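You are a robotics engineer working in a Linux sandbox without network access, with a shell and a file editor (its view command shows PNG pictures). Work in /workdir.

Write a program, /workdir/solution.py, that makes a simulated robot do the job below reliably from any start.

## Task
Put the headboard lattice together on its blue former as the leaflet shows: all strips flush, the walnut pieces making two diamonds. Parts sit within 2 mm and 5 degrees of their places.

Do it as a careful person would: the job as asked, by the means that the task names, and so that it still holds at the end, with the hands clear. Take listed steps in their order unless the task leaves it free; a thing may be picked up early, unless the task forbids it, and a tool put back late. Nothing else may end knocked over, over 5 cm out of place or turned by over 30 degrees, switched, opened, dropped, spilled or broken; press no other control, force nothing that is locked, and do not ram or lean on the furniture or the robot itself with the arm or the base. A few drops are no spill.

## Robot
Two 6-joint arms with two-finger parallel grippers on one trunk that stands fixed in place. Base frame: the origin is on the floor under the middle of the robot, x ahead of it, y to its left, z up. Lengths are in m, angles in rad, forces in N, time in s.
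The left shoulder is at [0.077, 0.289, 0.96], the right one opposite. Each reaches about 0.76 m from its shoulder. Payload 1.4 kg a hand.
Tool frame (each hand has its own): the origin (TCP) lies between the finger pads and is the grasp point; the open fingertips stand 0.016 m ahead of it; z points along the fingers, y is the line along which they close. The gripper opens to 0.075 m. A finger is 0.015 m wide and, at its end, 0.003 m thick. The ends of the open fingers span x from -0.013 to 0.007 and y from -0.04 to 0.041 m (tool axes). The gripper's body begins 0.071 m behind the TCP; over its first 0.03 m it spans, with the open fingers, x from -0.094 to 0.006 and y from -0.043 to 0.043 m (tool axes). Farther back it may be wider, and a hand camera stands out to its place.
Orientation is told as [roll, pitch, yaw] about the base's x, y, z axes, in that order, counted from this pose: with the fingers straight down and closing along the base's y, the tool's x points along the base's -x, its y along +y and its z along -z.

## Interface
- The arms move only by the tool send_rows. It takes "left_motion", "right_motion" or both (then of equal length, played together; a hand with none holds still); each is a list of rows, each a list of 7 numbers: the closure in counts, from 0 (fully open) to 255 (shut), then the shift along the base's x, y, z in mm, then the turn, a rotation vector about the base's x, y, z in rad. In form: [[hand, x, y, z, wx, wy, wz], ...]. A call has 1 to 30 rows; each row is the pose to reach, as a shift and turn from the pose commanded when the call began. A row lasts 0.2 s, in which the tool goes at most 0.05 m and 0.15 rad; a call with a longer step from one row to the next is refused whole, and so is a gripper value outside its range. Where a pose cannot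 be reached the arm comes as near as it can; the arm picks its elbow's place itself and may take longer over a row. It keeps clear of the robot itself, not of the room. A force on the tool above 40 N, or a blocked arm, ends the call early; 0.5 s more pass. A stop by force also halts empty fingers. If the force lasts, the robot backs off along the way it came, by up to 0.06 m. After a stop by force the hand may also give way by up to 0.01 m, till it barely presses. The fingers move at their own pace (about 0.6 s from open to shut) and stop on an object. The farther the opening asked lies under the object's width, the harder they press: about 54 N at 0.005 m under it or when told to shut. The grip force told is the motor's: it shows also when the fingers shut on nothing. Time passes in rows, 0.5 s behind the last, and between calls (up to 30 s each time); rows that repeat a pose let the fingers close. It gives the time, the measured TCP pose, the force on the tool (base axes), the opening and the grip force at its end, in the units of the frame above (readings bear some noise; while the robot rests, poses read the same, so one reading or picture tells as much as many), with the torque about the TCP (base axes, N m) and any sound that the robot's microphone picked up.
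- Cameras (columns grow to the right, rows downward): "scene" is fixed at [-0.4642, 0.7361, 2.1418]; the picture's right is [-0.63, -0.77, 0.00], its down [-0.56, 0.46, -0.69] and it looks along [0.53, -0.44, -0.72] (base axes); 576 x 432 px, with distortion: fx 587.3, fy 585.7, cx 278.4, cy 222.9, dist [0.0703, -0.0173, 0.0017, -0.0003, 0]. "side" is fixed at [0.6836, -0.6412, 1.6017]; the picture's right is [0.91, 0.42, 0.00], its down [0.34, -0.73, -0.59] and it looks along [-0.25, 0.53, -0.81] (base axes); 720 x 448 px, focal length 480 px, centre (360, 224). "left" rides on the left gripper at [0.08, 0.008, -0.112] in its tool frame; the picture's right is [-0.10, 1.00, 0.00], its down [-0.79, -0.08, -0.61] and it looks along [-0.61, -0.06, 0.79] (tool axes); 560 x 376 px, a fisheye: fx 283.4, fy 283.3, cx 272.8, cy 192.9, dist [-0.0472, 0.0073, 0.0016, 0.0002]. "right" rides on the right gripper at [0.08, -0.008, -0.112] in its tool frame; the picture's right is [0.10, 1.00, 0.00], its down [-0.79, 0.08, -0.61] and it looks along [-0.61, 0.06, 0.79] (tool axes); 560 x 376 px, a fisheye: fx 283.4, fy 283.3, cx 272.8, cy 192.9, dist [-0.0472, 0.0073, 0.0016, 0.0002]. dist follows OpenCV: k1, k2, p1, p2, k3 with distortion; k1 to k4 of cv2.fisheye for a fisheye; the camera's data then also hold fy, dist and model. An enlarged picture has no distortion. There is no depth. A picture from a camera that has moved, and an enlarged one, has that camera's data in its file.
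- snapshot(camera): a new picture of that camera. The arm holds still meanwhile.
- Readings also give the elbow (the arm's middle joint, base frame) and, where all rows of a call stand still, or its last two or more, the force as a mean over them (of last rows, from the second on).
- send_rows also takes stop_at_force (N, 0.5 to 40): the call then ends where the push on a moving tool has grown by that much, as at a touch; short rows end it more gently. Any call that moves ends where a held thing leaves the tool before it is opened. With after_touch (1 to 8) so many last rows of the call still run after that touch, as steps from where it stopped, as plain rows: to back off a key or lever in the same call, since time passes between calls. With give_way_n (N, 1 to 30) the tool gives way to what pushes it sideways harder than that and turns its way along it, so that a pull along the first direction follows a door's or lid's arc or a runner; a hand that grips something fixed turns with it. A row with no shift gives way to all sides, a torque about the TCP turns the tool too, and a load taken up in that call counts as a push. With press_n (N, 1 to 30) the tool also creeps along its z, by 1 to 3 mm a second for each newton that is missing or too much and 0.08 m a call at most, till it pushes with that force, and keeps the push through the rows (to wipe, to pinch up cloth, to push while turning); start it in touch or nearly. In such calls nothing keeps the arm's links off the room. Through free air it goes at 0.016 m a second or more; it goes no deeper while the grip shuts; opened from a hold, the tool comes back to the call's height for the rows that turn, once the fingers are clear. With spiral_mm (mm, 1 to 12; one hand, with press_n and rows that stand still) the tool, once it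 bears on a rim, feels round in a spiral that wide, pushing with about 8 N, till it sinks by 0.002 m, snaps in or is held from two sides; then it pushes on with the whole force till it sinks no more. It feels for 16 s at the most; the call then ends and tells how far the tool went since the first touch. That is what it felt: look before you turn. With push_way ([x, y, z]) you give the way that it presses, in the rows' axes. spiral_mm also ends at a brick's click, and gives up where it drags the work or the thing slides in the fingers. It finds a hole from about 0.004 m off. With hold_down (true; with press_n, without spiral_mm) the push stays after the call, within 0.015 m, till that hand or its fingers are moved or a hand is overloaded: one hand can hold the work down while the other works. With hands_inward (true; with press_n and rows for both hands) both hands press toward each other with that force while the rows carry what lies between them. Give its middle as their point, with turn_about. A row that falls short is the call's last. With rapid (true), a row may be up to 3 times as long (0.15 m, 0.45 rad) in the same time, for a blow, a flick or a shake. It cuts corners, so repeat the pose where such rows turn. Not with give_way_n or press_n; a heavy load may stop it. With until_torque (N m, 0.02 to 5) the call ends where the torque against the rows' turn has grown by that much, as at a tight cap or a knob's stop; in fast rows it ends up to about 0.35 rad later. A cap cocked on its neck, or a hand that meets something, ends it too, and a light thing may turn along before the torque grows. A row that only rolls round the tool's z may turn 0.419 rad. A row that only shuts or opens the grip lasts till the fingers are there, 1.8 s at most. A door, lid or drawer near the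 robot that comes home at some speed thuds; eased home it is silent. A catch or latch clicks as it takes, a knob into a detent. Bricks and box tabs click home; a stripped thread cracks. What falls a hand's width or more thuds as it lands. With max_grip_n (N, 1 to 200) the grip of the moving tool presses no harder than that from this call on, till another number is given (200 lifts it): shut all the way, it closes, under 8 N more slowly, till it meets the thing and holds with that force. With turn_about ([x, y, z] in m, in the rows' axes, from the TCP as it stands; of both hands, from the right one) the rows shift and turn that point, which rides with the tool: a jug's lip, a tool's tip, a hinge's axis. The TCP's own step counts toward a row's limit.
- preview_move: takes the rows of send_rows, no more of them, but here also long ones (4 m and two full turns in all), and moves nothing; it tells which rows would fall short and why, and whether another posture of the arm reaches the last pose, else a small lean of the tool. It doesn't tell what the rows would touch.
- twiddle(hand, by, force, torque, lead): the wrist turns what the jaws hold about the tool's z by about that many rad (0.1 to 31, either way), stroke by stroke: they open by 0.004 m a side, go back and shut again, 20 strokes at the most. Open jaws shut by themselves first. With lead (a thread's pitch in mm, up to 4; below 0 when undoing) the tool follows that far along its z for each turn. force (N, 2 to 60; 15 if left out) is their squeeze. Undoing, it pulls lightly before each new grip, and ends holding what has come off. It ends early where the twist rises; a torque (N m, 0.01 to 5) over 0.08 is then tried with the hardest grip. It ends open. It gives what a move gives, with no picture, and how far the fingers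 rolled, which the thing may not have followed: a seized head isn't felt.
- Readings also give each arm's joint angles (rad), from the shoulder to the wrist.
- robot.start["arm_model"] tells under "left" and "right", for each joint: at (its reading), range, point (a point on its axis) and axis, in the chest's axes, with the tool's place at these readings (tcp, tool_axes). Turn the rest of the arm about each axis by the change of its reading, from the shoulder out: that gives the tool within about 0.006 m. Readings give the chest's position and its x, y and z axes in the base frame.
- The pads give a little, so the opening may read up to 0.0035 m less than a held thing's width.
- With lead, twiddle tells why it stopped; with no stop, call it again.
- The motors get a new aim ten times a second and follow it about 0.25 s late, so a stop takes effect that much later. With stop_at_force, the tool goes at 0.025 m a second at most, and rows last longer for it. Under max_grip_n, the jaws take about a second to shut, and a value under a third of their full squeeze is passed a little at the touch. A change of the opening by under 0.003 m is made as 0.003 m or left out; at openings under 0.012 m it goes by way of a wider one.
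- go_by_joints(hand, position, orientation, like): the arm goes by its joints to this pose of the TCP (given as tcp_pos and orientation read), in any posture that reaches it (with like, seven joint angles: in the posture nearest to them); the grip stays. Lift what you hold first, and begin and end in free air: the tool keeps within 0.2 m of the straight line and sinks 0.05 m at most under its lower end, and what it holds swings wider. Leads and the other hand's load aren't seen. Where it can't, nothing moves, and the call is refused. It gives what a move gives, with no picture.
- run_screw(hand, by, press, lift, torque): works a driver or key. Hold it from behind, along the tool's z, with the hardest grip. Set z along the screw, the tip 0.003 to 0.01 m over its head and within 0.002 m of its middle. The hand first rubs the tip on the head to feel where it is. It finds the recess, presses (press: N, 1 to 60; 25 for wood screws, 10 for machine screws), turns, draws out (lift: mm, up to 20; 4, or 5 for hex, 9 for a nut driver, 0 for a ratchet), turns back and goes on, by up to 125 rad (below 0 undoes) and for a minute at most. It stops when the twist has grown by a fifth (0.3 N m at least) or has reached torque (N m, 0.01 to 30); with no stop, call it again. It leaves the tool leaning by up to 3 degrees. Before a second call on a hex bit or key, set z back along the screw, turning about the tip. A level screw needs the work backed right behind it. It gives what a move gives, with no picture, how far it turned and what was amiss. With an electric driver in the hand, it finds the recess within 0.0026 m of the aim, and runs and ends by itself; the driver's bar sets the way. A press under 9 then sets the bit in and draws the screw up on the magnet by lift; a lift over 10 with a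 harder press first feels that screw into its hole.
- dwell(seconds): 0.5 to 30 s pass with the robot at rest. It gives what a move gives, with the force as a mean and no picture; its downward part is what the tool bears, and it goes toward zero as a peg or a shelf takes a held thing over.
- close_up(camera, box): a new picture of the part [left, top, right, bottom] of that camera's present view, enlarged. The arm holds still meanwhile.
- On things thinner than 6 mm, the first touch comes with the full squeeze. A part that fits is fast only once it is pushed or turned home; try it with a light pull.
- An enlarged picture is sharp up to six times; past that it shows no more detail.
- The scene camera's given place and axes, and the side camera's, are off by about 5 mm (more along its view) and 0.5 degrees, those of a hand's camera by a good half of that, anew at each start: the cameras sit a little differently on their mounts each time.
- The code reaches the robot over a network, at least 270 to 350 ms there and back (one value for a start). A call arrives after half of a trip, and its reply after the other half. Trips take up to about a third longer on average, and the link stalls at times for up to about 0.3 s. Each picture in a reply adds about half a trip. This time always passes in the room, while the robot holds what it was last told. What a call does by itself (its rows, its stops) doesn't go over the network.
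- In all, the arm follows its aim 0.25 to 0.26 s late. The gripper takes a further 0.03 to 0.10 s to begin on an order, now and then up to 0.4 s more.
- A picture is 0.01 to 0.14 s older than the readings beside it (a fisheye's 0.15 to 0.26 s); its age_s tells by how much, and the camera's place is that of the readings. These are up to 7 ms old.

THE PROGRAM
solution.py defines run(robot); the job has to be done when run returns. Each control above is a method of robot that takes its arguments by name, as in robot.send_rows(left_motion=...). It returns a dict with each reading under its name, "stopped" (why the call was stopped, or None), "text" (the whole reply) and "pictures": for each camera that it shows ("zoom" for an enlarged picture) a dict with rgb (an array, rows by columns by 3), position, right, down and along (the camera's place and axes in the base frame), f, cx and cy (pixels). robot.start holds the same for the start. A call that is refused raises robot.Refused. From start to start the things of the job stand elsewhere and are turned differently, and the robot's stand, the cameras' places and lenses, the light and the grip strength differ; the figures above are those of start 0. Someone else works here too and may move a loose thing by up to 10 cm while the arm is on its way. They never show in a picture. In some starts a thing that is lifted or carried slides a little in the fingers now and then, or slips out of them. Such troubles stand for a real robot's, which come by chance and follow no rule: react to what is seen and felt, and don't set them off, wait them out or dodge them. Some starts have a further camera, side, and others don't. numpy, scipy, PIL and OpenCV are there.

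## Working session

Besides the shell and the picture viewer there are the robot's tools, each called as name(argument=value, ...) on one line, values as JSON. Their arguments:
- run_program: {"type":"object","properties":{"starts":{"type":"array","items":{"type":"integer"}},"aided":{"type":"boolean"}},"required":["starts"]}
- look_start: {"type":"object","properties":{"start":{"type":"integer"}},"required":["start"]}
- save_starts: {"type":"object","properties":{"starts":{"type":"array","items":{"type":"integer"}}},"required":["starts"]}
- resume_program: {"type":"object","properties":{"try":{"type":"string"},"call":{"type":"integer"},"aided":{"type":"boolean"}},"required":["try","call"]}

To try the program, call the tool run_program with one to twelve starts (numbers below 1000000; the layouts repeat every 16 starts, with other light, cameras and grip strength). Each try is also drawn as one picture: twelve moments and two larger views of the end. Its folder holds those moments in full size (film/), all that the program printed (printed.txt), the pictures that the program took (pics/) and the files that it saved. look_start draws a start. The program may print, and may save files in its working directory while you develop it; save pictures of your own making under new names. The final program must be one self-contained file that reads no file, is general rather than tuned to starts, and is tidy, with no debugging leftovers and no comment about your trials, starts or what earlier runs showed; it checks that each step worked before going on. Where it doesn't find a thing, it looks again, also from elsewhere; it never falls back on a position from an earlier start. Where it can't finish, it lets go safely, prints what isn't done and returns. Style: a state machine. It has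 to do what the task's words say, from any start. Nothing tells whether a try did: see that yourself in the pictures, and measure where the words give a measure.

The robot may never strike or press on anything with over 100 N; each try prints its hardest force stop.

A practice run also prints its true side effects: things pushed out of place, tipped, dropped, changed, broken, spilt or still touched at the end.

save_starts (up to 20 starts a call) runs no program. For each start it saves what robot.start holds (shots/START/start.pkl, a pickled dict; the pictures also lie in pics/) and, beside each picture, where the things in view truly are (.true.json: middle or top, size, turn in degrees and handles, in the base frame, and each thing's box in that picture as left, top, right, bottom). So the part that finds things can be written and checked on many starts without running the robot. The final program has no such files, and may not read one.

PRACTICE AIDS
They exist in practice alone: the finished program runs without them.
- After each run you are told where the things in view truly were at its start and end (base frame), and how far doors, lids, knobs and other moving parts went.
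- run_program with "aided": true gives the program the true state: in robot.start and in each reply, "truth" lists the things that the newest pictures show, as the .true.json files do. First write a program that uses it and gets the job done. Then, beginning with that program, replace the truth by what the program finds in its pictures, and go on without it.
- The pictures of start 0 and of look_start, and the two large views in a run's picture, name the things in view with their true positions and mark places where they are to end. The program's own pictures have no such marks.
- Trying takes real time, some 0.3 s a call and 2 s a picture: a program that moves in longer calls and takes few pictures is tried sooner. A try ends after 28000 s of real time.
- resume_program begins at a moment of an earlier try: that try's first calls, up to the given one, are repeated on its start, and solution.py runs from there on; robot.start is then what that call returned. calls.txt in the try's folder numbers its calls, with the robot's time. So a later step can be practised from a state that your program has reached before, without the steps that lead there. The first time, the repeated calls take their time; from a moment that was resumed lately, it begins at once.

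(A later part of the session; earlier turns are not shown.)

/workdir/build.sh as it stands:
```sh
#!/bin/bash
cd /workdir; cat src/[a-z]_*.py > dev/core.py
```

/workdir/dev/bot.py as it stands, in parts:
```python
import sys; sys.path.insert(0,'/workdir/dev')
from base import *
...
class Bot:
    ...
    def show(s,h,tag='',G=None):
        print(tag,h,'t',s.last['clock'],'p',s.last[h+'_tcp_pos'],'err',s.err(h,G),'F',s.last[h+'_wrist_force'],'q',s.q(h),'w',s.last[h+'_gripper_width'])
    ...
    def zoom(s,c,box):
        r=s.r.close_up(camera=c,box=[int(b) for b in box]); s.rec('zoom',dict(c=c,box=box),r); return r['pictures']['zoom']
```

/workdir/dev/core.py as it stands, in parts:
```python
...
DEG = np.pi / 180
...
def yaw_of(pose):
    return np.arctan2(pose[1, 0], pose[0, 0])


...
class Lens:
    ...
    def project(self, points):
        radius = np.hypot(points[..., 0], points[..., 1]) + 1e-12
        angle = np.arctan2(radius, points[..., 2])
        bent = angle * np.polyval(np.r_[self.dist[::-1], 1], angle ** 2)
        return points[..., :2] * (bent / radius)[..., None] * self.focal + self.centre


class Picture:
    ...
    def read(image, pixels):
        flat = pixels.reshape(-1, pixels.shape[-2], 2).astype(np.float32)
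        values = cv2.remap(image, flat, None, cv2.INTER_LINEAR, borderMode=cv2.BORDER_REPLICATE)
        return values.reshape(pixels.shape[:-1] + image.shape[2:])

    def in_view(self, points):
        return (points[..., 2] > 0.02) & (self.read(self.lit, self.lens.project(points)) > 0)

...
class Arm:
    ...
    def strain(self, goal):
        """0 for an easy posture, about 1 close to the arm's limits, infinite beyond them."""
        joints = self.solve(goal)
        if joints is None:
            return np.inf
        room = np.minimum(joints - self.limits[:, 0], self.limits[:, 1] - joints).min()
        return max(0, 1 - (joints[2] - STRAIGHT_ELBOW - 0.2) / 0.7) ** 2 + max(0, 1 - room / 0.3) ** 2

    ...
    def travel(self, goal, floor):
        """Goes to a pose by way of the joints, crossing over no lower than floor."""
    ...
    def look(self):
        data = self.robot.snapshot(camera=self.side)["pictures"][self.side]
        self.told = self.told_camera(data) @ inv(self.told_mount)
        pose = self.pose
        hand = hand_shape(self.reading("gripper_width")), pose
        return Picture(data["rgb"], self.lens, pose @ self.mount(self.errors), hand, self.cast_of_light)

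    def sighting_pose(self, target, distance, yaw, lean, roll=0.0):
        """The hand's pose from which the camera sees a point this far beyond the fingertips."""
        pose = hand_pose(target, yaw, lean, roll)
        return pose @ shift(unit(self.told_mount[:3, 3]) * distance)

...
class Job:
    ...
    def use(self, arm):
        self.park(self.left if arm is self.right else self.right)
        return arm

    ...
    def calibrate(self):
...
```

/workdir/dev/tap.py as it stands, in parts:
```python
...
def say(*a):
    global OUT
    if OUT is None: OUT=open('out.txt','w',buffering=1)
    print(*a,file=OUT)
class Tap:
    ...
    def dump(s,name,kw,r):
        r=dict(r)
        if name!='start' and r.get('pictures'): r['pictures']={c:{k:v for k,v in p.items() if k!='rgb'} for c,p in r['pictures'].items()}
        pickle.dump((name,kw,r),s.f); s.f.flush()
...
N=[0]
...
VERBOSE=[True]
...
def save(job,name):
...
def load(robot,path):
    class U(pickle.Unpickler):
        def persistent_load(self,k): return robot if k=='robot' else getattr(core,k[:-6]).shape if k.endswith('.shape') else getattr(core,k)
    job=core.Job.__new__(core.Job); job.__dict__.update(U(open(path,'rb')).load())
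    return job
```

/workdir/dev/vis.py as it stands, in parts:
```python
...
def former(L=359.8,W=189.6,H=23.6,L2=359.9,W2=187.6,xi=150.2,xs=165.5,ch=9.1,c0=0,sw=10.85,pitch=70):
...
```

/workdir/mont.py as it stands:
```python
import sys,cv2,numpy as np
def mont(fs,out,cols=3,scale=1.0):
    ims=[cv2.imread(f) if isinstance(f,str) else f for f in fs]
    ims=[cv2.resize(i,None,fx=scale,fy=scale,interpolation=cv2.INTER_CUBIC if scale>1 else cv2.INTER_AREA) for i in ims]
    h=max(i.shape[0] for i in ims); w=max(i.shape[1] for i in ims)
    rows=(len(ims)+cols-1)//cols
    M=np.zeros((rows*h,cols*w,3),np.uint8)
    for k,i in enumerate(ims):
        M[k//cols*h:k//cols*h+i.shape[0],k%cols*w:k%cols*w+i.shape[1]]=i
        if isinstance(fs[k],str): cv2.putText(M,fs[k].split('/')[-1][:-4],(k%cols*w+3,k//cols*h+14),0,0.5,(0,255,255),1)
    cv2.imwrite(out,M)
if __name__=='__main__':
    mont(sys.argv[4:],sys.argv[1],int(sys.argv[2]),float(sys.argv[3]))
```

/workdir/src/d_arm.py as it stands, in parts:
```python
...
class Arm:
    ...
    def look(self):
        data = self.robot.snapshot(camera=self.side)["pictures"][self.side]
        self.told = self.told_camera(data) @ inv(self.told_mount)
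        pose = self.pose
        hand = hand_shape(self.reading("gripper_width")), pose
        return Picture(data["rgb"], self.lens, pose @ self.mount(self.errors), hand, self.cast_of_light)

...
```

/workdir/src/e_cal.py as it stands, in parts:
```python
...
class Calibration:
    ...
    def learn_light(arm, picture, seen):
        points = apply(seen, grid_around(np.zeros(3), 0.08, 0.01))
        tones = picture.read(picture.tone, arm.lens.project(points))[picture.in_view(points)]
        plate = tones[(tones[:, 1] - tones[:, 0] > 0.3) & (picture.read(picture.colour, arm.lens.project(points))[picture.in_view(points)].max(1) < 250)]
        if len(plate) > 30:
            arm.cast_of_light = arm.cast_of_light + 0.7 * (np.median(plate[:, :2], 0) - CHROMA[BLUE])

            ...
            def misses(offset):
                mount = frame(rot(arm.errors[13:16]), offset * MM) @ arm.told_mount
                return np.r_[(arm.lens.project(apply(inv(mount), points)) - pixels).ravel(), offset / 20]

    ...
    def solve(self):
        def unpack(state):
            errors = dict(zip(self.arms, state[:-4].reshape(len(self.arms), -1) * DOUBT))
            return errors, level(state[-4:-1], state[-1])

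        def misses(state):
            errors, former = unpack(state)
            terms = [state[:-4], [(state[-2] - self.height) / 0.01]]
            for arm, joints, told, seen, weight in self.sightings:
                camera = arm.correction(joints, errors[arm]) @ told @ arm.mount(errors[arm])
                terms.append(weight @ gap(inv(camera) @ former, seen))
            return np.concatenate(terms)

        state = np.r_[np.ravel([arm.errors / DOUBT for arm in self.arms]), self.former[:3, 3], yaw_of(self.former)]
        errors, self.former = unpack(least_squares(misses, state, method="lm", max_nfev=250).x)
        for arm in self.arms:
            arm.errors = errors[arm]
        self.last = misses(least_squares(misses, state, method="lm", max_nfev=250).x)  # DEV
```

```bash
cd /workdir; cat runs/008_start2/out.txt | cut -c1-170; head -36 runs/008_start4/out.txt | cut -c1-170; ls runs/008_start2/pics | grep png | tr '\n' ' '
```

```text
#3 fit former q 0.78 n 488 at [ 460.83 -117.96  758.82] d [ 6.54  6.39 -4.18] [-4.13  2.54 -0.64] 0.09s
#5 fit former q 0.69 n 245 at [473.16 -80.74 764.92] d [-3.08  4.55 -0.1 ] [ 1.4   0.83 -0.08] 0.07s
#7 fit former q 0.80 n 357 at [485.26 -90.72 764.6 ] d [ 6.25  2.29 -0.79] [ 0.2  -0.04 -0.16] 0.06s
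#9 fit former q 0.74 n 345 at [479.83 -92.47 762.79] d [-0.29 -0.84  0.16] [-0.14 -0.1   0.1 ] 0.08s
#11 fit former q 0.79 n 357 at [480.47 -91.92 761.79] d [ 0.68 -0.78 -0.87] [-0.   -0.17 -0.18] 0.09s
#13 fit former q 0.79 n 380 at [479.07 -92.32 762.4 ] d [-0.86 -1.07 -0.05] [ 0.31 -0.23 -0.19] 0.08s
#15 fit former q 0.84 n 358 at [478.33 -93.39 761.86] d [-0.06  0.2  -0.63] [-0.06 -0.1   0.09] 0.07s
#19 fit former q 0.77 n 352 at [ 457.57 -116.36  767.9 ] d [3.46 8.32 4.9 ] [-3.88  2.57 -3.54] 0.09s
#21 fit former q 0.84 n 385 at [469.12 -87.84 764.24] d [-3.63 -1.03  2.21] [-0.34  0.13 -0.02] 0.07s
#23 fit former q 0.80 n 334 at [476.13 -84.86 764.24] d [2.99 0.51 1.79] [-0.36 -0.24  0.44] 0.07s
#25 fit former q 0.73 n 320 at [472.29 -86.56 763.15] d [-0.87 -0.85  0.71] [-0.04  0.01 -0.29] 0.08s
#27 fit former q 0.73 n 299 at [472.98 -85.1  762.19] d [-0.29  0.68 -0.28] [0.05 0.35 0.2 ] 0.07s
#29 fit former q 0.72 n 265 at [471.84 -85.92 762.58] d [-1.54  0.06 -0.06] [ 0.2   0.27 -0.04] 0.06s
former [473.12 -85.82 762.92] 0.9838832302497386 clock 67.8 cpu 11.562361644
left joint [-0.39 -1.87 -0.47  0.52  3.98 -2.98] sag [ 0.06  0.01  0.08 -0.01] base [ 2.28 -1.36 -1.62] tilt [-0.27 -0.22 -0.05] mount [-2.89  2.8  -1.3 ] cast [ 0.06 -0.
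 [339.3 147.2 339.5 147.3 193.7 160.  339.4 147.3 193.8 160.  339.3 147.2 193.4 159.8 339.4 147.2 193.7 160. ]
right joint [ 0.86 -1.17  0.43 -3.47 -1.03  5.34] sag [ 0.04 -0.02  0.11  0.06] base [-2.28  1.36  1.8 ] tilt [-0.2  -0.08  0.24] mount [0.08 1.84 3.69] cast [-0.01 -0.04
 [344.  166.6 196.  154.  343.9 167.1 196.3 154.3 343.9 167.3 196.1 153.7 344.  167.2 196.3 154.3 344.  167.3 196.2 154.4 344.  167.1 175.3 136.9]
[[ 0.4  0.3  0.5  0.8  0.1 -0.6]
 [ 0.9 -0.6 -1.1  0.4  0.5 -0.3]
 [-0.3  0.6 -0.1  0.4 -0.3  0.5]
 [-0.6  0.4 -0.5 -0.4  0.2 -0.9]
 [-0.6 -0.5  0.7 -0.2 -0.5  0.5]
 [ 0.2 -0.6 -0.1 -0.9 -0.9  0.6]
 [ 0.3 -0.3  0.5 -0.  -0.1 -0.6]
 [ 0.3 -1.   0.6 -0.3  0.1  0.9]
 [-1.2 -1.2 -0.   0.1 -0.6  0.1]
 [ 1.   1.4  0.6  0.6  0.6 -1.7]
 [-0.4  0.4 -0.  -0.8 -0.3  1. ]
 [ 0.6  0.1 -0.2  0.1  0.1 -1. ]
 [-1.   0.2 -0.5  0.4  0.2  0.3]]
== saved cal at call 29
long strip 3 0.42s
#31 fit long q 0.21 n 30 at [475.27 137.96 748.75] d [-0.33  3.78 -0.16] [-0.15 -0.36 -0.69] 0.03s
#31 fit long q 0.38 n 63 at [337.51 129.51 748.83] d [-3.14 -4.66 -0.08] [-0.75 -0.15  0.69] 0.02s
#31 fit long q 0.47 n 15 at [216.77  80.37 749.21] d [-1.33  1.33  0.29] [-0.01  0.14 -0.81] 0.01s
short strip 5 0.21s
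#31 fit short q 0.63 n 81 at [407.82 130.61 748.72] d [-2.75 -3.61 -0.2 ] [-0.75 -0.17  1.73] 0.02s
#31 fit short q 0.57 n 20 at [215.19 -24.35 748.73] d [-1.47 -2.93 -0.18] [-0.28  0.08  3.76] 0.01s
#31 fit short q 0.38 n 14 at [216.11  57.35 749.24] d [ 1.83 -2.01  0.32] [-0.01 -0.12 -1.87] 0.01s
#31 fit short q 0.57 n 21 at [212.11 -31.84 748.82] d [ 2.45 -6.19 -0.1 ] [0.14 0.02 6.2 ] 0.01s
#31 fit short q 0.37 n 13 at [208.91  57.41 748.88] d [-0.31  3.35 -0.03] [ 0.01 -0.03 -1.63] 0.01s
walnut piece 0 0.10s
long strip 3 0.38s
#33 fit long q 0.67 n 95 at [206.65  -2.33 747.4 ] d [ 1.6   3.49 -1.52] [ 0.32  0.01 -0.48] 0.02s
#33 fit long q 0.60 n 154 at [252.14 -50.12 748.61] d [ 1.04 -3.94 -0.31] [-1.39  0.05 -0.34] 0.02s
#33 fit long q 0.53 n 71 at [ 208.92 -158.59  748.53] d [-4.58  5.9  -0.38] [ 0.36 -0.26 -0.53] 0.02s
short strip 5 0.18s
#33 fit short q 0.81 n 57 at [205.11  70.65 748.66] d [ 1.2   1.9  -0.26] [-0.06 -0.08 -3.96] 0.02s
#33 fit short q 0.36 n 60 at [ 239.89 -118.8   749.14] d [-0.53  0.7   0.23] [-0.2   0.5   2.26] 0.02s
#33 fit short q 0.63 n 47 at [207.12 -62.24 748.79] d [ 1.51 -3.86 -0.13] [0.06 0.02 7.18] 0.01s
#33 fit short q 0.35 n 52 at [380.93 157.02 747.98] d [-2.13 -4.69 -0.93] [-0.33  0.12  1.59] 0.02s
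#33 fit short q 0.77 n 55 at [ 209.09 -176.22  748.67] d [-1.59  6.12 -0.25] [-0.1   0.04 -3.75] 0.01s
walnut piece 8 0.10s
#33 fit diag q 0.64 n 48 at [ 247.09 -301.77  748.81] d [ 1.73 -0.25 -0.11] [-0.46  0.01  6.14] 0.01s
#33 fit diag q 0.44 n 26 at [ 342.75 -316.85  748.45] d [ 1.11  2.33 -0.47] [ 0.26  0.14 -2.62] 0.01s
#33 fit diag q 0.11 n 7 at [ 210.9  -298.24  749.31] d [0.28 0.06 0.39] [ 0.11 -0.15  0.71] 0.01s
#33 fit diag q 0.11 n 7 at [ 198.23 -276.44  748.6 ] d [-4.93 -1.78 -0.32] [0.04 0.2  4.8 ] 0.01s
#33 fit diag q 0.16 n 12 at [ 291.22 -310.02  748.81] d [-1.86  0.89 -0.11] [-0.02  0.05  0.89] 0.01s
#33 fit diag q 0.11 n 6 at [ 292.   -326.17  749.06] d [3.16 2.27 0.14] [-0.    0.11  0.27] 0.01s
#33 fit diag q 0.13 n 4 at [ 213.31 -267.8   748.57] d [-2.44  1.79 -0.34] [0.03 0.06 1.44] 0.01s
#33 fit diag q 0.24 n 18 at [ 236.96 -311.88  748.95] d [-0.03 -1.58  0.03] [-0.04  0.05  3.59] 0.01s
long strip 3 0.38s
#37 fit long q 0.69 n 182 at [302.1  -87.84 748.3 ] d [ 2.03  1.48 -0.61] [0.8  0.17 1.1 ] 0.03s
#37 fit long q 0.74 n 174 at [252.36 -47.76 748.4 ] d [-4.22 -2.22 -0.52] [-1.18 -0.34  1.26] 0.02s
#37 fit long q 0.41 n 56 at [206.52  -6.4  749.16] d [-3.04 -3.44  0.25] [-0.23  0.06  1.86] 0.02s
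short strip 5 0.20s
#37 fit short q 0.56 n 95 at [ 303.22 -157.27  748.49] d [-1.05  2.6  -0.43] [ 0.73 -0.09  0.94] 0.02s
#37 fit short q 0.41 n 70 at [ 245.06 -132.39  747.29] d [-1.27 -4.53 -1.63] [-1.22  0.07 -1.38] 0.02s
#37 fit short q 0.46 n 33 at [ 210.98 -243.12  748.91] d [-0.2   5.36 -0.01] [-0.01  0.09  1.24] 0.01s
#37 fit short q 0.32 n 28 at [204.12  77.15 749.17] d [-5.36  1.45  0.26] [-0.01 -0.09 -4.73] 0.01s
#37 fit short q 0.72 n 98 at [258.51  21.52 748.75] d [ 0.16 -2.11 -0.16] [ 0.76  0.56 -5.01] 0.02s
walnut piece 8 0.09s
#37 fit diag q 0.59 n 44 at [ 248.45 -299.04  747.58] d [ 0.59 -0.53 -1.33] [-0.47  0.39  6.2 ] 0.01s
#37 fit diag q 0.56 n 26 at [ 344.11 -313.51  747.98] d [-2.46  1.24 -0.94] [ 0.32  0.1  -2.37] 0.01s
#37 fit diag q 0.19 n 14 at [ 284.61 -303.28  748.88] d [-3.51  0.2  -0.04] [-0.01 -0.02 -2.07] 0.01s
#37 fit diag q 0.12 n 7 at [ 217.32 -295.47  748.84] d [ 4.21  0.14 -0.08] [-0.01  0.06 -0.89] 0.01s
#37 fit diag q 0.15 n 11 at [ 204.75 -275.23  748.61] d [-1.05 -0.13 -0.31] [0.08 0.24 3.73] 0.01s
#37 fit diag q 0.07 n 3 at [ 293.76 -326.31  749.24] d [ 4.33 -0.21  0.33] [0.01 0.03 0.01] 0.01s
#37 fit diag q 0.10 n 3 at [ 214.91 -268.87  748.73] d [ 0.08 -0.9  -0.19] [0.16 0.12 0.67] 0.01s
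#37 fit diag q 0.10 n 4 at [ 238.61 -309.12  748.84] d [-0.61 -2.08 -0.07] [-0.05 -0.03 -0.12] 0.01s
long strip 3 0.39s
#39 fit long q 0.62 n 101 at [ 216.7  -467.13  747.86] d [ 6.23 -3.49 -1.05] [-0.44 -0.18  1.72] 0.02s
#39 fit long q 0.44 n 68 at [ 214.16 -306.36  748.78] d [ 0.62  1.   -0.14] [ 0.07  0.22 -3.35] 0.02s
#39 fit long q 0.45 n 61 at [ 236.77 -300.31  747.79] d [-0.51 -3.85 -1.13] [-0.09 -0.26  0.69] 0.02s
short strip 5 0.18s
#39 fit short q 0.76 n 56 at [ 217.52 -533.62  748.84] d [ 2.66 -4.13 -0.07] [ 0.02 -0.12  7.19] 0.02s
#39 fit short q 0.55 n 44 at [ 215.2  -380.1   748.46] d [ 2.35  4.32 -0.45] [-0.01 -0.07 -6.39] 0.01s
#39 fit short q 0.48 n 55 at [ 205.09 -239.08  748.58] d [-0.79  0.48 -0.33] [0.01 0.12 5.45] 0.01s
#39 fit short q 0.38 n 61 at [ 343.26 -226.62  748.96] d [-1.7   2.64  0.05] [ 0.83 -0.11  0.72] 0.02s
#39 fit short q 0.40 n 58 at [ 302.12 -179.67  748.22] d [ 1.36  3.99 -0.7 ] [ 0.69 -0.08  0.86] 0.02s
walnut piece 8 0.09s
#39 fit diag q 0.69 n 53 at [ 561.5  -443.14  748.39] d [ 0.47  0.76 -0.52] [ 0.63  0.36 -4.62] 0.01s
#39 fit diag q 0.44 n 32 at [ 341.65 -314.78  748.3 ] d [-0.54 -2.   -0.62] [ 0.45  0.15 -2.43] 0.01s
#39 fit diag q 0.65 n 48 at [ 487.09 -438.17  747.92] d [ 1.01  1.07 -1.  ] [ 0.34  0.23 -1.99] 0.01s
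#39 fit diag q 0.70 n 45 at [ 246.83 -300.15  748.4 ] d [ 1.74 -1.34 -0.51] [ 0.61 -0.01  0.6 ] 0.01s
#39 fit diag q 0.61 n 25 at [ 276.21 -468.99  749.19] d [ 0.97 -8.13  0.27] [ 0.14 -0.   -1.09] 0.01s
#39 fit diag q 0.69 n 33 at [ 542.58 -303.28  747.18] d [-7.92 -2.84 -1.74] [-0.1   0.19 -0.3 ] 0.01s
#39 fit diag q 0.35 n 11 at [ 256.06 -387.63  748.14] d [-2.75 -0.02 -0.77] [ 0.04  0.14 -0.9 ] 0.01s
#39 fit diag q 0.64 n 48 at [ 354.43 -384.13  748.54] d [-1.23 -0.76 -0.37] [ 0.18  0.09 -1.99] 0.01s
long strip 3 0.40s
#41 fit long q 0.13 n 28 at [ 590.   -518.96  748.81] d [ 3.39  1.4  -0.1 ] [-0.01  0.36  3.19] 0.02s
#41 fit long q 0.52 n 97 at [ 342.09 -137.3   749.  ] d [ 1.48 -3.54  0.08] [0.01 0.08 1.15] 0.02s
#41 fit long q 0.53 n 68 at [ 345.35 -298.53  748.96] d [ 0.21 -0.27  0.05] [-0.12 -0.07  1.18] 0.01s
short strip 5 0.19s
#41 fit short q 0.51 n 65 at [ 343.49 -207.18  749.15] d [ 1.37 -2.13  0.23] [-0.    0.23  1.16] 0.02s
#41 fit short q 0.16 n 20 at [ 448.13 -546.71  749.18] d [3.39 2.51 0.27] [ 1.38 -0.16  1.01] 0.02s
#41 fit short q 0.08 n 12 at [ 606.02 -624.15  748.68] d [-1.54  0.73 -0.23] [0.01 0.03 1.79] 0.02s
#41 fit short q 0.15 n 16 at [ 587.25 -543.29  748.87] d [ 0.38  1.58 -0.05] [-0.14  0.29 -5.4 ] 0.02s
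#41 fit short q 0.06 n 7 at [ 604.16 -544.64  748.83] d [-1.36  1.43 -0.09] [-0.06 -0.14 -1.76] 0.02s
walnut piece 8 0.09s
#41 fit diag q 0.65 n 38 at [ 562.24 -441.36  747.95] d [-0.22 -1.02 -0.97] [ 0.96 -0.   -5.37] 0.01s
#41 fit diag q 0.69 n 31 at [ 487.67 -436.72  747.5 ] d [-3.27 -0.73 -1.41] [-0.28  0.44 -2.36] 0.01s
#41 fit diag q 0.33 n 22 at [ 410.53 -488.7   749.16] d [-0.24 -2.87  0.24] [ 0.33  0.02 -1.87] 0.01s
#41 fit diag q 0.11 n 3 at [ 574.57 -474.6   749.04] d [4.04 0.32 0.12] [ 0.13  0.07 -0.64] 0.01s
#41 fit diag q 0.07 n 4 at [ 548.29 -404.93  749.13] d [-0.84  0.33  0.21] [ 0.02 -0.01 -0.48] 0.01s
#41 fit diag q 0.22 n 6 at [ 600.06 -470.31  749.04] d [0.17 3.58 0.13] [-0.12 -0.02 -0.47] 0.01s
#41 fit diag q 0.07 n 3 at [ 525.38 -410.18  748.97] d [-0.53  0.43  0.05] [ 0.02 -0.05  0.51] 0.01s
#41 fit diag q 0.22 n 5 at [ 546.15 -460.28  749.18] d [ 2.81 -4.61  0.26] [ 0.04 -0.   -1.86] 0.01s
#3 fit former q 0.73 n 389 at [ 616.83 -119.76  757.22] d [16.82 -0.35 -5.78] [-3.48  0.29 -2.61] 0.11s
#5 fit former q 0.78 n 340 at [619.64 -96.04 766.22] d [ 1.71 -1.74  2.74] [ 0.16 -0.23 -0.14] 0.08s
#7 fit former q 0.79 n 364 at [623.54 -90.91 761.91] d [ 3.07  5.4  -0.75] [1.01 0.42 0.11] 0.08s
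#9 fit former q 0.79 n 308 at [618.7  -89.23 762.35] d [-0.21 -0.1   0.17] [-0.18 -0.08  0.09] 0.07s
#11 fit former q 0.72 n 311 at [618.61 -89.52 760.78] d [-0.17 -0.32 -1.43] [-0.23  0.07 -0.2 ] 0.08s
#13 fit former q 0.55 n 246 at [616.7  -88.91 760.58] d [-1.8  -0.48 -1.42] [-0.08  0.16  0.06] 0.08s
#15 fit former q 0.80 n 307 at [617.7  -87.39 762.42] d [-0.09  1.13  0.37] [ 0.   -0.22  0.16] 0.07s
#18 fit former q 0.84 n 445 at [ 599.61 -106.08  758.62] d [14.64  0.45 -4.38] [ 1.15 -0.51  2.52] 0.09s
#20 fit former q 0.87 n 347 at [622.73 -98.2  765.64] d [ 2.72 -1.38  4.04] [-0.18 -0.1  -0.04] 0.08s
#22 fit former q 0.88 n 400 at [622.72 -95.38 757.33] d [ 1.29  4.87 -2.97] [0.1  0.08 0.37] 0.08s
#24 fit former q 0.89 n 245 at [617.96 -97.84 761.8 ] d [-1.19 -0.6   0.23] [ 0.29 -0.12 -0.23] 0.06s
#26 fit former q 0.83 n 387 at [618.82 -96.47 760.53] d [-0.16  0.47 -1.02] [-0.09 -0.05  0.28] 0.07s
#28 fit former q 0.85 n 328 at [617.22 -96.84 761.24] d [-1.24 -0.85 -0.41] [ 0.07  0.05 -0.06] 0.07s
former [618.52 -96.15 761.57] 0.43852341548115303 clock 61.2 cpu 11.824803656
left joint [-0.97 -0.77  0.79 -0.5  -1.07  2.75] sag [ 0.03 -0.02  0.01 -0.03] base [0.78 2.54 1.86] tilt [-0.24 -0.12 -0.14] mount [-5.34 -2.43  2.41] cast [ 0.04 -0.07]
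 [350.8 145.7 199.6 159.5 350.3 146.4 199.9 159.3 350.5 146.6 199.7 159.7 350.7 146.3 199.5 158.8 350.5 146.7 199.6 159.6 350.7 146.6]
right joint [-0.54 -0.79  0.79 -2.38 -3.14 -1.27] sag [0.01 0.01 0.03 0.02] base [-0.78 -2.54  1.35] tilt [ 0.07 -0.15  0.19] mount [ 0.89  1.87 -1.98] cast [ 0.07 -0.08]
 [197.8 151.2 340.7 163.1 197.5 150.6 340.6 163.1 197.8 150.6 342.4 152.6 197.8 151.1 340.7 163.1 197.7 151.2 341.4 163.4 197.8 151.  340.9 163.3 197.7 151.1]
[[ 1.2 -0.   0.4 -0.3 -0.3 -0.8]
 [-0.9  0.9  0.   0.5 -0.1  0.6]
 [-0.4  0.3 -0.2  1.2 -0.2  0.8]
 [-0.2  0.3 -0.1 -0.3  0.1 -0.5]
 [-0.3 -0.7  0.4  0.1 -0.5  0.1]
 [ 0.6 -0.4  0.2 -0.3 -0.1 -0.1]
 [ 0.5  0.5  0.3 -0.4 -0.4 -0.8]
 [-0.5 -0.9  0.8 -0.3 -0.3  0.5]
 [-0.7  0.4 -0.8 -0.1 -1.   0.2]
 [ 1.2  0.9  0.7  1.2  0.3 -1.4]
 [-0.4  0.3  0.1 -0.1  0.2  1.5]
 [ 0.7 -0.5  0.2 -0.7  0.7 -1. ]
 [-1.   0.2  0.2  0.3  0.5  0.5]]
== saved cal at call 28
long strip 3 0.38s
#30 fit long q 0.35 n 46 at [607.06 162.44 746.66] d [-8.97 -1.37 -0.91] [ 0.21 -0.52  0.27] 0.02s
#30 fit long q 0.53 n 51 at [473.52 161.34 746.42] d [-7.52 -2.46 -1.15] [0.15 0.39 0.06] 0.02s
#30 fit long q 0.29 n 30 at [611.21 281.28 747.21] d [-7.3   2.47 -0.36] [-0.09 -0.39 -0.06] 0.02s
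000_left.png 000_right.png 000_scene.png 000_side.png 004_right.png 006_right.png 009_right.png 011_right.png 014_right.png 017_right.png 019_right.png 025_left.png 027_left.png 030_left.png 032_left.png 035_left.png 038_left.png 041_left.png 043_left.png 050_right.png 053_right.png 055_right.png 
```

```bash
cd /workdir; head -12 runs/008_start2/calls.txt | cut -c1-150; cat > dev/show.py <<'E'
import sys; sys.path.insert(0,'/workdir/dev'); sys.path.insert(0,'/workdir')
import pickle,glob,numpy as np,cv2
from mont import mont
def stream(f):
    out=[]
    try:
        with open(f,'rb') as h:
            while True: out.append(pickle.load(h))
    except (EOFError,FileNotFoundError,pickle.UnpicklingError): return out
def rundir(r): return r if '/' in r else glob.glob('/workdir/runs/%s*'%r.replace(':','_start'))[0] if ':' not in r else '/workdir/runs/'+r.replace(':','_start')
def picfiles(d):
    calls=stream(d+'/calls.pkl'); ns=[i for i,c in enumerate(calls) if c[0] in('snapshot','close_up')]
    fs=sorted([f for f in glob.glob(d+'/pics/*.png')],key=lambda f:int(f.split('/')[-1].split('_')[0]))
    fs=[f for f in fs if not f.split('/')[-1].startswith('000')]
    return dict(zip(ns,fs[-len(ns):] if len(fs)>len(ns) else fs))
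def overlay(d,n,k=1,crop=None,marks=True,fits=None,pf=None):
    pf=pf or picfiles(d); n=min(pf,key=lambda m:abs(m-n)); im=cv2.imread(pf[n]); x0=y0=0
    if crop: x0,y0,x1,y1=crop; im=im[y0:y1,x0:x1]
    im=cv2.resize(im,None,fx=k,fy=k,interpolation=cv2.INTER_CUBIC)
    if marks:
      for f in fits or stream(d+'/fits.pkl'):
        if f['n']==n and f['q']>=marks-1:
            for uv,g in zip(f['uv'],f['good']):
                p=(uv-(x0,y0)+.5)*k-.5; cv2.circle(im,(int(p[0]*16),int(p[1]*16)),int(7*max(k,1.5)),(0,255,0) if g>0.5 else (0,0,255),-1,cv2.LINE_AA,4)
    cv2.putText(im,'#%d'%n,(3,14),0,0.5,(0,255,255),1); return im
if __name__=='__main__':
    # show.py run:start cols scale marks(0 none, 1+minq) crop|- n...
    d=rundir(sys.argv[1]); crop=None if sys.argv[5]=='-' else [int(v) for v in sys.argv[5].split(',')]
    fits=stream(d+'/fits.pkl'); pf=picfiles(d)
    mont([overlay(d,int(n),float(sys.argv[3]),crop,float(sys.argv[4]),fits,pf) for n in sys.argv[6:]],'/workdir/v/a.png',int(sys.argv[2]),1.0)
E
python3 dev/show.py 008:2 3 1.1 0 - 31 33 37 39 41 3
```

```text
1 4.8 s send_rows
2 7.2 s send_rows
3 7.5 s snapshot
4 10.5 s send_rows
5 10.8 s snapshot
6 15.2 s send_rows
7 15.5 s snapshot
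8 19.6 s send_rows
9 19.9 s snapshot
10 23.8 s send_rows
11 24.1 s snapshot
12 28.8 s send_rows
```

View /workdir/v/a.png

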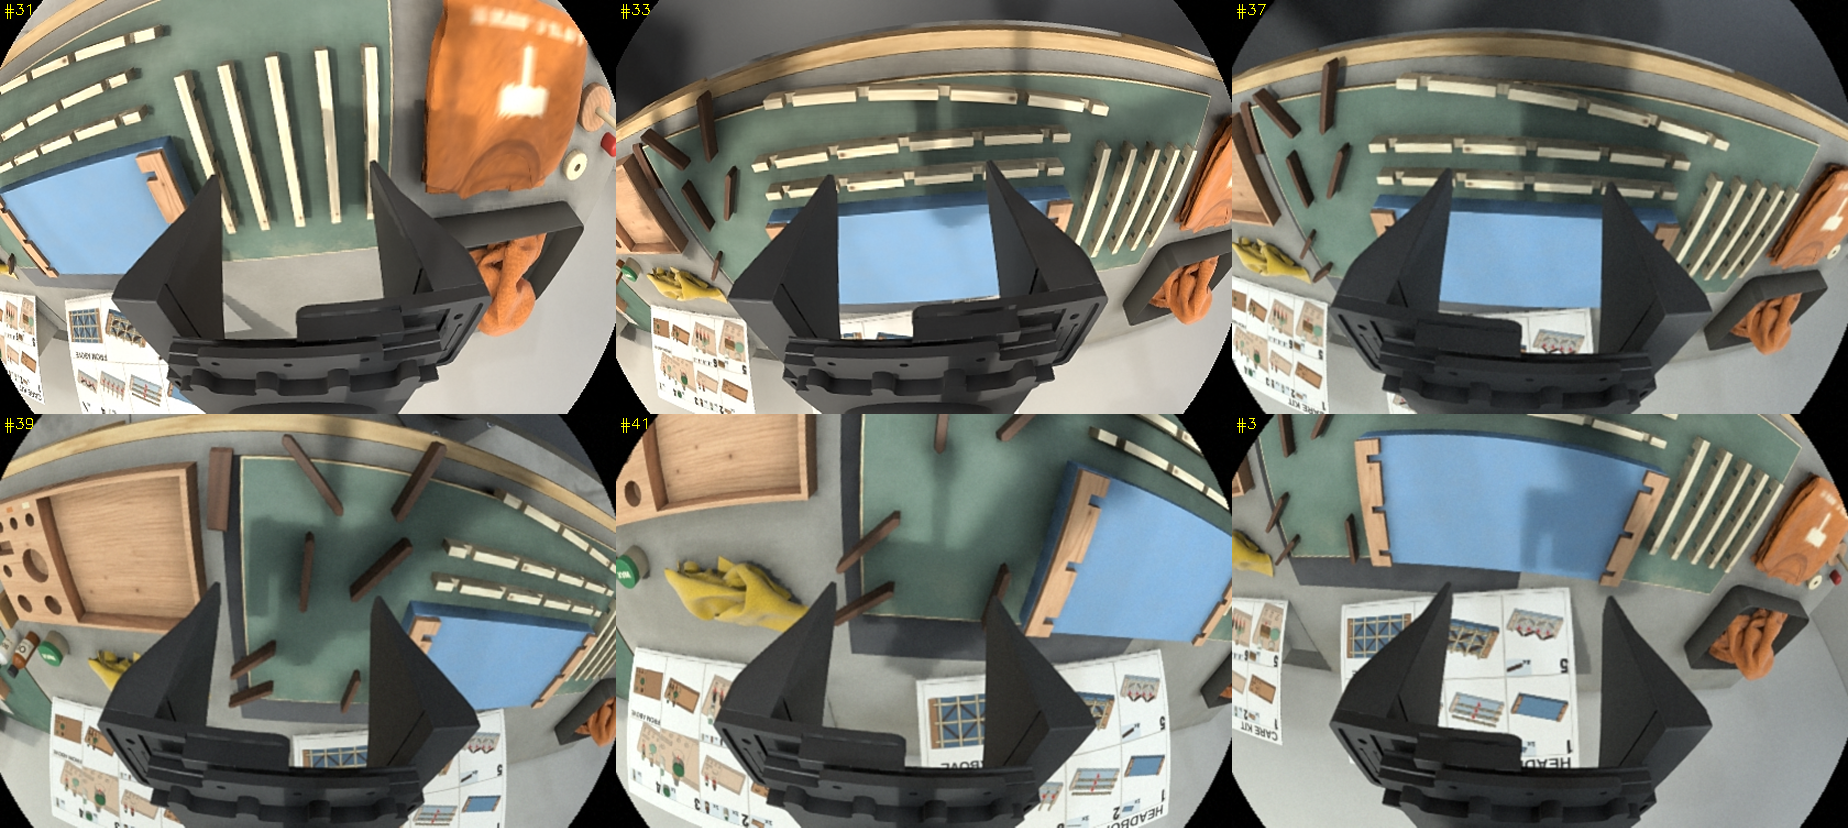

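```bash
cd /workdir; cat > solution.py <<'E'
import sys; sys.path.insert(0,'/workdir/dev')
from tap import *
from core import *
VERBOSE[0]=False
@guard
def run(robot):
    job=Job(robot); job.calibrate(); c=job.calibration
    say('former',job.former[:3,3]*1000,np.degrees(yaw_of(job.former)),'clock',robot.clock,'cpu',time.process_time())
    for a in job.arms: say(a.side,'joint',np.degrees(a.errors[:6]),'sag',a.errors[6:10],'base',a.errors[10:13]*1000,'tilt',np.degrees(a.errors[13:]),'mount',a.mount_shift*1000,'cast',a.cast_of_light,'tips',len(c.tips[a]))
    save(job,'cal'); pics=[]
    f=job.former[:3,3]
    for arm,t,d in ((job.left,f+(-0.07,0.3,0),.17),(job.left,f+(-0.07,0.26,0),.06),(job.left,f+(-0.17,0.05,0),.17),(job.left,f+(-0.15,0.03,0),.06),(job.right,f+(-0.17,0.0,0),.17),(job.right,f+(-0.13,-0.3,0),.17),(job.right,f+(0.03,-0.3,0),.17),(job.right,f+(-0.1,-0.3,0),.07),(job.right,f+(0.0,-0.3,0),.07)):
        job.use(arm); t=t-(0,0,0.014)
        for lean in (5,10,15,20,25,30,35):
            g=arm.sighting_pose(t+(0.02,0,0),d,0,lean*DEG)
            if arm.strain(g)<0.7 and g[2,3]>0.785:
                arm.travel(g,job.clear_height); p=arm.look(); pics.append((N[0],p.rgb,p.lens,p.pose,p.hand,arm.cast_of_light)); break
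    pickle.dump((job.former,pics),open('survey.pkl','wb'))
E
python3 - <<'E'
import re
p='/workdir/src/e_cal.py'; s=open(p).read()
s=s.replace('''        tones = picture.read(picture.tone, arm.lens.project(points))[picture.in_view(points)]
        plate = tones[(tones[:, 1] - tones[:, 0] > 0.3) & (picture.read(picture.colour, arm.lens.project(points))[picture.in_view(points)].max(1) < 250)]
''','''        tones, colours = (picture.read(image, arm.lens.project(points)) for image in (picture.tone, picture.colour))
        plate = tones[picture.in_view(points) & (tones[..., 1] - tones[..., 0] > 0.3) & (colours.max(-1) < 250)]
''')
s=s.replace("        self.last = misses(least_squares(misses, state, method=\"lm\", max_nfev=250).x)  # DEV\n","")
open(p,'w').write(s)
E
./build.sh
```

```text
(no output)
```

run_program(starts=[0,1,5,9,13,10])

```text
start 0: the program ran to its end; ended at 116 s after 52 calls; force stops 0; side effects: none; picture: runs/009_start0/film.png
truly, at the start (base frame, m): long lattice strip middle [0.35, 0.0, 0.749], turned -90.0 degrees; long lattice strip middle [0.391, 0.0, 0.749], turned -90.0 degrees; long lattice strip middle [0.432, 0.0, 0.749], turned -90.0 degrees; short lattice strip middle [0.5, 0.216, 0.749], turned -90.0 degrees; short lattice strip middle [0.483, 0.254, 0.749], turned 93.0 degrees; short lattice strip middle [0.5, 0.296, 0.749], turned -90.0 degrees; short lattice strip middle [0.574, 0.329, 0.749], turned -88.0 degrees; short lattice strip middle [0.5, 0.376, 0.749], turned -90.0 degrees; walnut diagonal middle [0.352, -0.237, 0.749], turned -43.0 degrees; walnut diagonal middle [0.659, -0.347, 0.749], turned 143.0 degrees; walnut diagonal middle [0.428, -0.313, 0.749], turned 177.0 degrees; walnut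 diagonal middle [0.34, -0.346, 0.749], turned 122.0 degrees; walnut diagonal middle [0.411, -0.225, 0.749], turned -87.0 degrees; walnut diagonal middle [0.61, -0.243, 0.749], turned 6.0 degrees; walnut diagonal middle [0.56, -0.296, 0.749], turned 0.0 degrees; walnut diagonal middle [0.56, -0.336, 0.749], turned 0.0 degrees
truly, at the end (base frame, m): long lattice strip middle [0.35, 0.0, 0.749], turned -90.0 degrees; long lattice strip middle [0.391, 0.0, 0.749], turned -90.0 degrees; long lattice strip middle [0.432, 0.0, 0.749], turned -90.0 degrees; short lattice strip middle [0.5, 0.216, 0.749], turned -90.0 degrees; short lattice strip middle [0.483, 0.254, 0.749], turned 93.0 degrees; short lattice strip middle [0.5, 0.296, 0.749], turned -90.0 degrees; short lattice strip middle [0.574, 0.329, 0.749], turned -88.0 degrees; short lattice strip middle [0.5, 0.376, 0.749], turned -90.0 degrees; walnut diagonal middle [0.352, -0.237, 0.749], turned -43.0 degrees; walnut diagonal middle [0.659, -0.347, 0.749], turned 143.0 degrees; walnut diagonal middle [0.428, -0.313, 0.749], turned 177.0 degrees; walnut diagonal middle [0.34, -0.346, 0.749], turned 122.0 degrees; walnut diagonal middle [0.411, -0.225, 0.749], turned -87.0 degrees; walnut diagonal middle [0.61, -0.243, 0.749], turned 6.0 degrees; walnut diagonal middle [0.56, -0.296, 0.749], turned 0.0 degrees; walnut diagonal middle [0.56, -0.336, 0.749], turned 0.0 degrees

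start 1: the program ran to its end; ended at 112 s after 51 calls; force stops 0; side effects: none; picture: runs/009_start1/film.png
truly, at the start (base frame, m): long lattice strip middle [0.4, 0.0, 0.749], turned -90.0 degrees; long lattice strip middle [0.441, 0.0, 0.749], turned -90.0 degrees; long lattice strip middle [0.482, 0.0, 0.749], turned -90.0 degrees; short lattice strip middle [0.55, 0.216, 0.749], turned -90.0 degrees; short lattice strip middle [0.55, 0.256, 0.749], turned -90.0 degrees; short lattice strip middle [0.55, 0.296, 0.749], turned -90.0 degrees; short lattice strip middle [0.55, 0.336, 0.749], turned -90.0 degrees; short lattice strip middle [0.55, 0.376, 0.749], turned -90.0 degrees; walnut diagonal middle [0.427, -0.294, 0.749], turned -89.0 degrees; walnut diagonal middle [0.616, -0.344, 0.749], turned 9.0 degrees; walnut diagonal middle [0.49, -0.296, 0.749], turned 0.0 degrees; walnut diagonal middle [0.384, -0.258, 0.749], turned -82.0 degrees; walnut diagonal middle [0.497, -0.373, 0.734], turned -4.0 degrees; walnut diagonal middle [0.448, -0.199, 0.749], turned -9.0 degrees; walnut diagonal middle [0.689, -0.225, 0.749], turned 171.0 degrees; walnut diagonal middle [0.695, -0.296, 0.749], turned 6.0 degrees
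truly, at the end (base frame, m): long lattice strip middle [0.4, 0.0, 0.749], turned -90.0 degrees; long lattice strip middle [0.441, 0.0, 0.749], turned -90.0 degrees; long lattice strip middle [0.482, 0.0, 0.749], turned -90.0 degrees; short lattice strip middle [0.55, 0.216, 0.749], turned -90.0 degrees; short lattice strip middle [0.55, 0.256, 0.749], turned -90.0 degrees; short lattice strip middle [0.55, 0.296, 0.749], turned -90.0 degrees; short lattice strip middle [0.55, 0.336, 0.749], turned -90.0 degrees; short lattice strip middle [0.55, 0.376, 0.749], turned -90.0 degrees; walnut diagonal middle [0.427, -0.294, 0.749], turned -89.0 degrees; walnut diagonal middle [0.616, -0.344, 0.749], turned 9.0 degrees; walnut diagonal middle [0.49, -0.296, 0.749], turned 0.0 degrees; walnut diagonal middle [0.384, -0.258, 0.749], turned -82.0 degrees; walnut diagonal middle [0.497, -0.373, 0.734], turned -4.0 degrees; walnut diagonal middle [0.448, -0.199, 0.749], turned -9.0 degrees; walnut diagonal middle [0.689, -0.225, 0.749], turned 171.0 degrees; walnut diagonal middle [0.695, -0.296, 0.749], turned 6.0 degrees

start 5: the program ran to its end; ended at 110 s after 48 calls; force stops 0; side effects: none; picture: runs/009_start5/film.png
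truly, at the start (base frame, m): long lattice strip middle [0.3, -0.15, 0.749], turned -90.0 degrees; long lattice strip middle [0.341, -0.15, 0.749], turned -90.0 degrees; long lattice strip middle [0.382, -0.15, 0.749], turned -90.0 degrees; short lattice strip middle [0.45, 0.066, 0.749], turned -90.0 degrees; short lattice strip middle [0.45, 0.106, 0.749], turned -90.0 degrees; short lattice strip middle [0.45, 0.146, 0.749], turned -90.0 degrees; short lattice strip middle [0.468, 0.196, 0.749], turned 89.0 degrees; short lattice strip middle [0.45, 0.226, 0.749], turned -90.0 degrees; walnut diagonal middle [0.39, -0.366, 0.749], turned 0.0 degrees; walnut diagonal middle [0.39, -0.406, 0.749], turned 0.0 degrees; walnut diagonal middle [0.572, -0.45, 0.749], turned 89.0 degrees; walnut diagonal middle [0.513, -0.541, 0.745], turned 64.0 degrees; walnut diagonal middle [0.51, -0.366, 0.749], turned 0.0 degrees; walnut diagonal middle [0.466, -0.472, 0.749], turned -174.0 degrees; walnut diagonal middle [0.356, -0.464, 0.749], turned 72.0 degrees; walnut diagonal middle [0.269, -0.45, 0.74], turned 41.0 degrees
truly, at the end (base frame, m): long lattice strip middle [0.3, -0.15, 0.749], turned -90.0 degrees; long lattice strip middle [0.341, -0.15, 0.749], turned -90.0 degrees; long lattice strip middle [0.382, -0.15, 0.749], turned -90.0 degrees; short lattice strip middle [0.45, 0.066, 0.749], turned -90.0 degrees; short lattice strip middle [0.45, 0.106, 0.749], turned -90.0 degrees; short lattice strip middle [0.45, 0.146, 0.749], turned -90.0 degrees; short lattice strip middle [0.468, 0.196, 0.749], turned 89.0 degrees; short lattice strip middle [0.45, 0.226, 0.749], turned -90.0 degrees; walnut diagonal middle [0.39, -0.366, 0.749], turned 0.0 degrees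; walnut diagonal middle [0.39, -0.406, 0.749], turned 0.0 degrees; walnut diagonal middle [0.572, -0.45, 0.749], turned 89.0 degrees; walnut diagonal middle [0.513, -0.541, 0.745], turned 64.0 degrees; walnut diagonal middle [0.51, -0.366, 0.749], turned 0.0 degrees; walnut diagonal middle [0.466, -0.472, 0.749], turned -174.0 degrees; walnut diagonal middle [0.356, -0.464, 0.749], turned 72.0 degrees; walnut diagonal middle [0.269, -0.45, 0.74], turned 41.0 degrees

start 9: the program crashed; ended at 100 s after 46 calls; force stops 0; side effects: none; picture: runs/009_start9/film.png
truly, at the start (base frame, m): long lattice strip middle [0.35, -0.1, 0.749], turned -90.0 degrees; long lattice strip middle [0.391, -0.1, 0.749], turned -90.0 degrees; long lattice strip middle [0.432, -0.1, 0.749], turned -90.0 degrees; short lattice strip middle [0.462, 0.107, 0.749], turned 95.0 degrees; short lattice strip middle [0.446, 0.163, 0.749], turned -85.0 degrees; short lattice strip middle [0.5, 0.196, 0.749], turned -90.0 degrees; short lattice strip middle [0.5, 0.236, 0.749], turned -90.0 degrees; short lattice strip middle [0.53, 0.275, 0.749], turned 94.0 degrees; walnut diagonal middle [0.469, -0.387, 0.749], turned 35.0 degrees; walnut diagonal middle [0.536, -0.349, 0.749], turned -93.0 degrees; walnut diagonal middle [0.737, -0.402, 0.74], turned -40.0 degrees; walnut diagonal middle [0.338, -0.439, 0.749], turned -143.0 degrees; walnut diagonal middle [0.341, -0.373, 0.749], turned 153.0 degrees; walnut diagonal middle [0.654, -0.394, 0.749], turned -75.0 degrees; walnut diagonal middle [0.338, -0.313, 0.749], turned 29.0 degrees; walnut diagonal middle [0.441, -0.476, 0.734], turned 175.0 degrees
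truly, at the end (base frame, m): long lattice strip middle [0.35, -0.1, 0.749], turned -90.0 degrees; long lattice strip middle [0.391, -0.1, 0.749], turned -90.0 degrees; long lattice strip middle [0.432, -0.1, 0.749], turned -90.0 degrees; short lattice strip middle [0.462, 0.107, 0.749], turned 95.0 degrees; short lattice strip middle [0.446, 0.163, 0.749], turned -85.0 degrees; short lattice strip middle [0.5, 0.196, 0.749], turned -90.0 degrees; short lattice strip middle [0.5, 0.236, 0.749], turned -90.0 degrees; short lattice strip middle [0.53, 0.275, 0.749], turned 94.0 degrees; walnut diagonal middle [0.469, -0.387, 0.749], turned 35.0 degrees; walnut diagonal middle [0.536, -0.349, 0.749], turned -93.0 degrees; walnut diagonal middle [0.737, -0.402, 0.74], turned -40.0 degrees; walnut diagonal middle [0.338, -0.439, 0.749], turned -143.0 degrees; walnut diagonal middle [0.341, -0.373, 0.749], turned 153.0 degrees; walnut diagonal middle [0.654, -0.394, 0.749], turned -75.0 degrees; walnut diagonal middle [0.338, -0.313, 0.749], turned 29.0 degrees; walnut diagonal middle [0.441, -0.476, 0.734], turned 175.0 degrees
Traceback (most recent call last):
  File "/workdir/dev/tap.py", line 41, in run
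    try: fn(Tap(robot))
         ~~^^^^^^^^^^^^
  File "solution.py", line 17, in run
    arm.travel(g,job.clear_height); p=arm.look(); pics.append((N[0],p.rgb,p.lens,p.pose,p.hand,arm.cast_of_light)); break
    ~~~~~~~~~~^^^^^^^^^^^^^^^^^^^^
  File "/workdir/dev/core.py", line 588, in travel
    raise Trouble(f"a pose is out of the {self.side} arm's reach")
core.Trouble: a pose is out of the right arm's reach

start 13: the program ran to its end; ended at 107 s after 49 calls; force stops 0; side effects: none; picture: runs/009_start13/film.png
truly, at the start (base frame, m): long lattice strip middle [0.359, -0.309, 0.749], turned 89.0 degrees; long lattice strip middle [0.391, -0.1, 0.749], turned -90.0 degrees; long lattice strip middle [0.432, -0.1, 0.749], turned -90.0 degrees; short lattice strip middle [0.5, 0.116, 0.749], turned -90.0 degrees; short lattice strip middle [0.5, 0.156, 0.749], turned -90.0 degrees; short lattice strip middle [0.5, 0.196, 0.749], turned -90.0 degrees; short lattice strip middle [0.53, 0.241, 0.749], turned -88.0 degrees; short lattice strip middle [0.5, 0.276, 0.749], turned -90.0 degrees; walnut diagonal middle [0.44, -0.316, 0.749], turned 0.0 degrees; walnut diagonal middle [0.506, -0.348, 0.749], turned -169.0 degrees; walnut diagonal middle [0.43, -0.419, 0.749], turned -174.0 degrees; walnut diagonal middle [0.51, -0.472, 0.734], turned 2.0 degrees; walnut diagonal middle [0.584, -0.375, 0.749], turned -78.0 degrees; walnut diagonal middle [0.653, -0.351, 0.749], turned 136.0 degrees; walnut diagonal middle [0.66, -0.46, 0.743], turned 81.0 degrees; walnut diagonal middle [0.56, -0.436, 0.749], turned 0.0 degrees
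truly, at the end (base frame, m): long lattice strip middle [0.359, -0.309, 0.749], turned 89.0 degrees; long lattice strip middle [0.391, -0.1, 0.749], turned -90.0 degrees; long lattice strip middle [0.432, -0.1, 0.749], turned -90.0 degrees; short lattice strip middle [0.5, 0.116, 0.749], turned -90.0 degrees; short lattice strip middle [0.5, 0.156, 0.749], turned -90.0 degrees; short lattice strip middle [0.5, 0.196, 0.749], turned -90.0 degrees; short lattice strip middle [0.53, 0.241, 0.749], turned -88.0 degrees; short lattice strip middle [0.5, 0.276, 0.749], turned -90.0 degrees; walnut diagonal middle [0.44, -0.316, 0.749], turned 0.0 degrees; walnut diagonal middle [0.506, -0.348, 0.749], turned -169.0 degrees; walnut diagonal middle [0.43, -0.419, 0.749], turned -174.0 degrees; walnut diagonal middle [0.51, -0.472, 0.734], turned 2.0 degrees; walnut diagonal middle [0.584, -0.375, 0.749], turned -78.0 degrees; walnut diagonal middle [0.653, -0.351, 0.749], turned 136.0 degrees; walnut diagonal middle [0.66, -0.46, 0.743], turned 81.0 degrees; walnut diagonal middle [0.56, -0.436, 0.749], turned 0.0 degrees

start 10: the program ran to its end; ended at 108 s after 50 calls; force stops 0; side effects: none; picture: runs/009_start10/film.png
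truly, at the start (base frame, m): long lattice strip middle [0.25, -0.05, 0.749], turned -90.0 degrees; long lattice strip middle [0.291, -0.05, 0.749], turned -90.0 degrees; long lattice strip middle [0.332, -0.05, 0.749], turned -90.0 degrees; short lattice strip middle [0.4, 0.166, 0.749], turned -90.0 degrees; short lattice strip middle [0.4, 0.206, 0.749], turned -90.0 degrees; short lattice strip middle [0.4, 0.246, 0.749], turned -90.0 degrees; short lattice strip middle [0.332, 0.289, 0.749], turned 97.0 degrees; short lattice strip middle [0.4, 0.326, 0.749], turned -90.0 degrees; walnut diagonal middle [0.302, -0.392, 0.749], turned 97.0 degrees; walnut diagonal middle [0.48, -0.424, 0.74], turned -7.0 degrees; walnut diagonal middle [0.238, -0.348, 0.749], turned 173.0 degrees; walnut diagonal middle [0.345, -0.358, 0.749], turned 72.0 degrees; walnut diagonal middle [0.268, -0.279, 0.749], turned -86.0 degrees; walnut diagonal middle [0.51, -0.285, 0.749], turned -86.0 degrees; walnut diagonal middle [0.387, -0.339, 0.749], turned -102.0 degrees; walnut diagonal middle [0.444, -0.252, 0.749], turned -177.0 degrees
truly, at the end (base frame, m): long lattice strip middle [0.25, -0.05, 0.749], turned -90.0 degrees; long lattice strip middle [0.291, -0.05, 0.749], turned -90.0 degrees; long lattice strip middle [0.332, -0.05, 0.749], turned -90.0 degrees; short lattice strip middle [0.4, 0.166, 0.749], turned -90.0 degrees; short lattice strip middle [0.4, 0.206, 0.749], turned -90.0 degrees; short lattice strip middle [0.4, 0.246, 0.749], turned -90.0 degrees; short lattice strip middle [0.332, 0.289, 0.749], turned 97.0 degrees; short lattice strip middle [0.4, 0.326, 0.749], turned -90.0 degrees; walnut diagonal middle [0.302, -0.392, 0.749], turned 97.0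 degrees; walnut diagonal middle [0.48, -0.424, 0.74], turned -7.0 degrees; walnut diagonal middle [0.238, -0.348, 0.749], turned 173.0 degrees; walnut diagonal middle [0.345, -0.358, 0.749], turned 72.0 degrees; walnut diagonal middle [0.268, -0.279, 0.749], turned -86.0 degrees; walnut diagonal middle [0.51, -0.285, 0.749], turned -86.0 degrees; walnut diagonal middle [0.387, -0.339, 0.749], turned -102.0 degrees; walnut diagonal middle [0.444, -0.252, 0.749], turned -177.0 degrees
```

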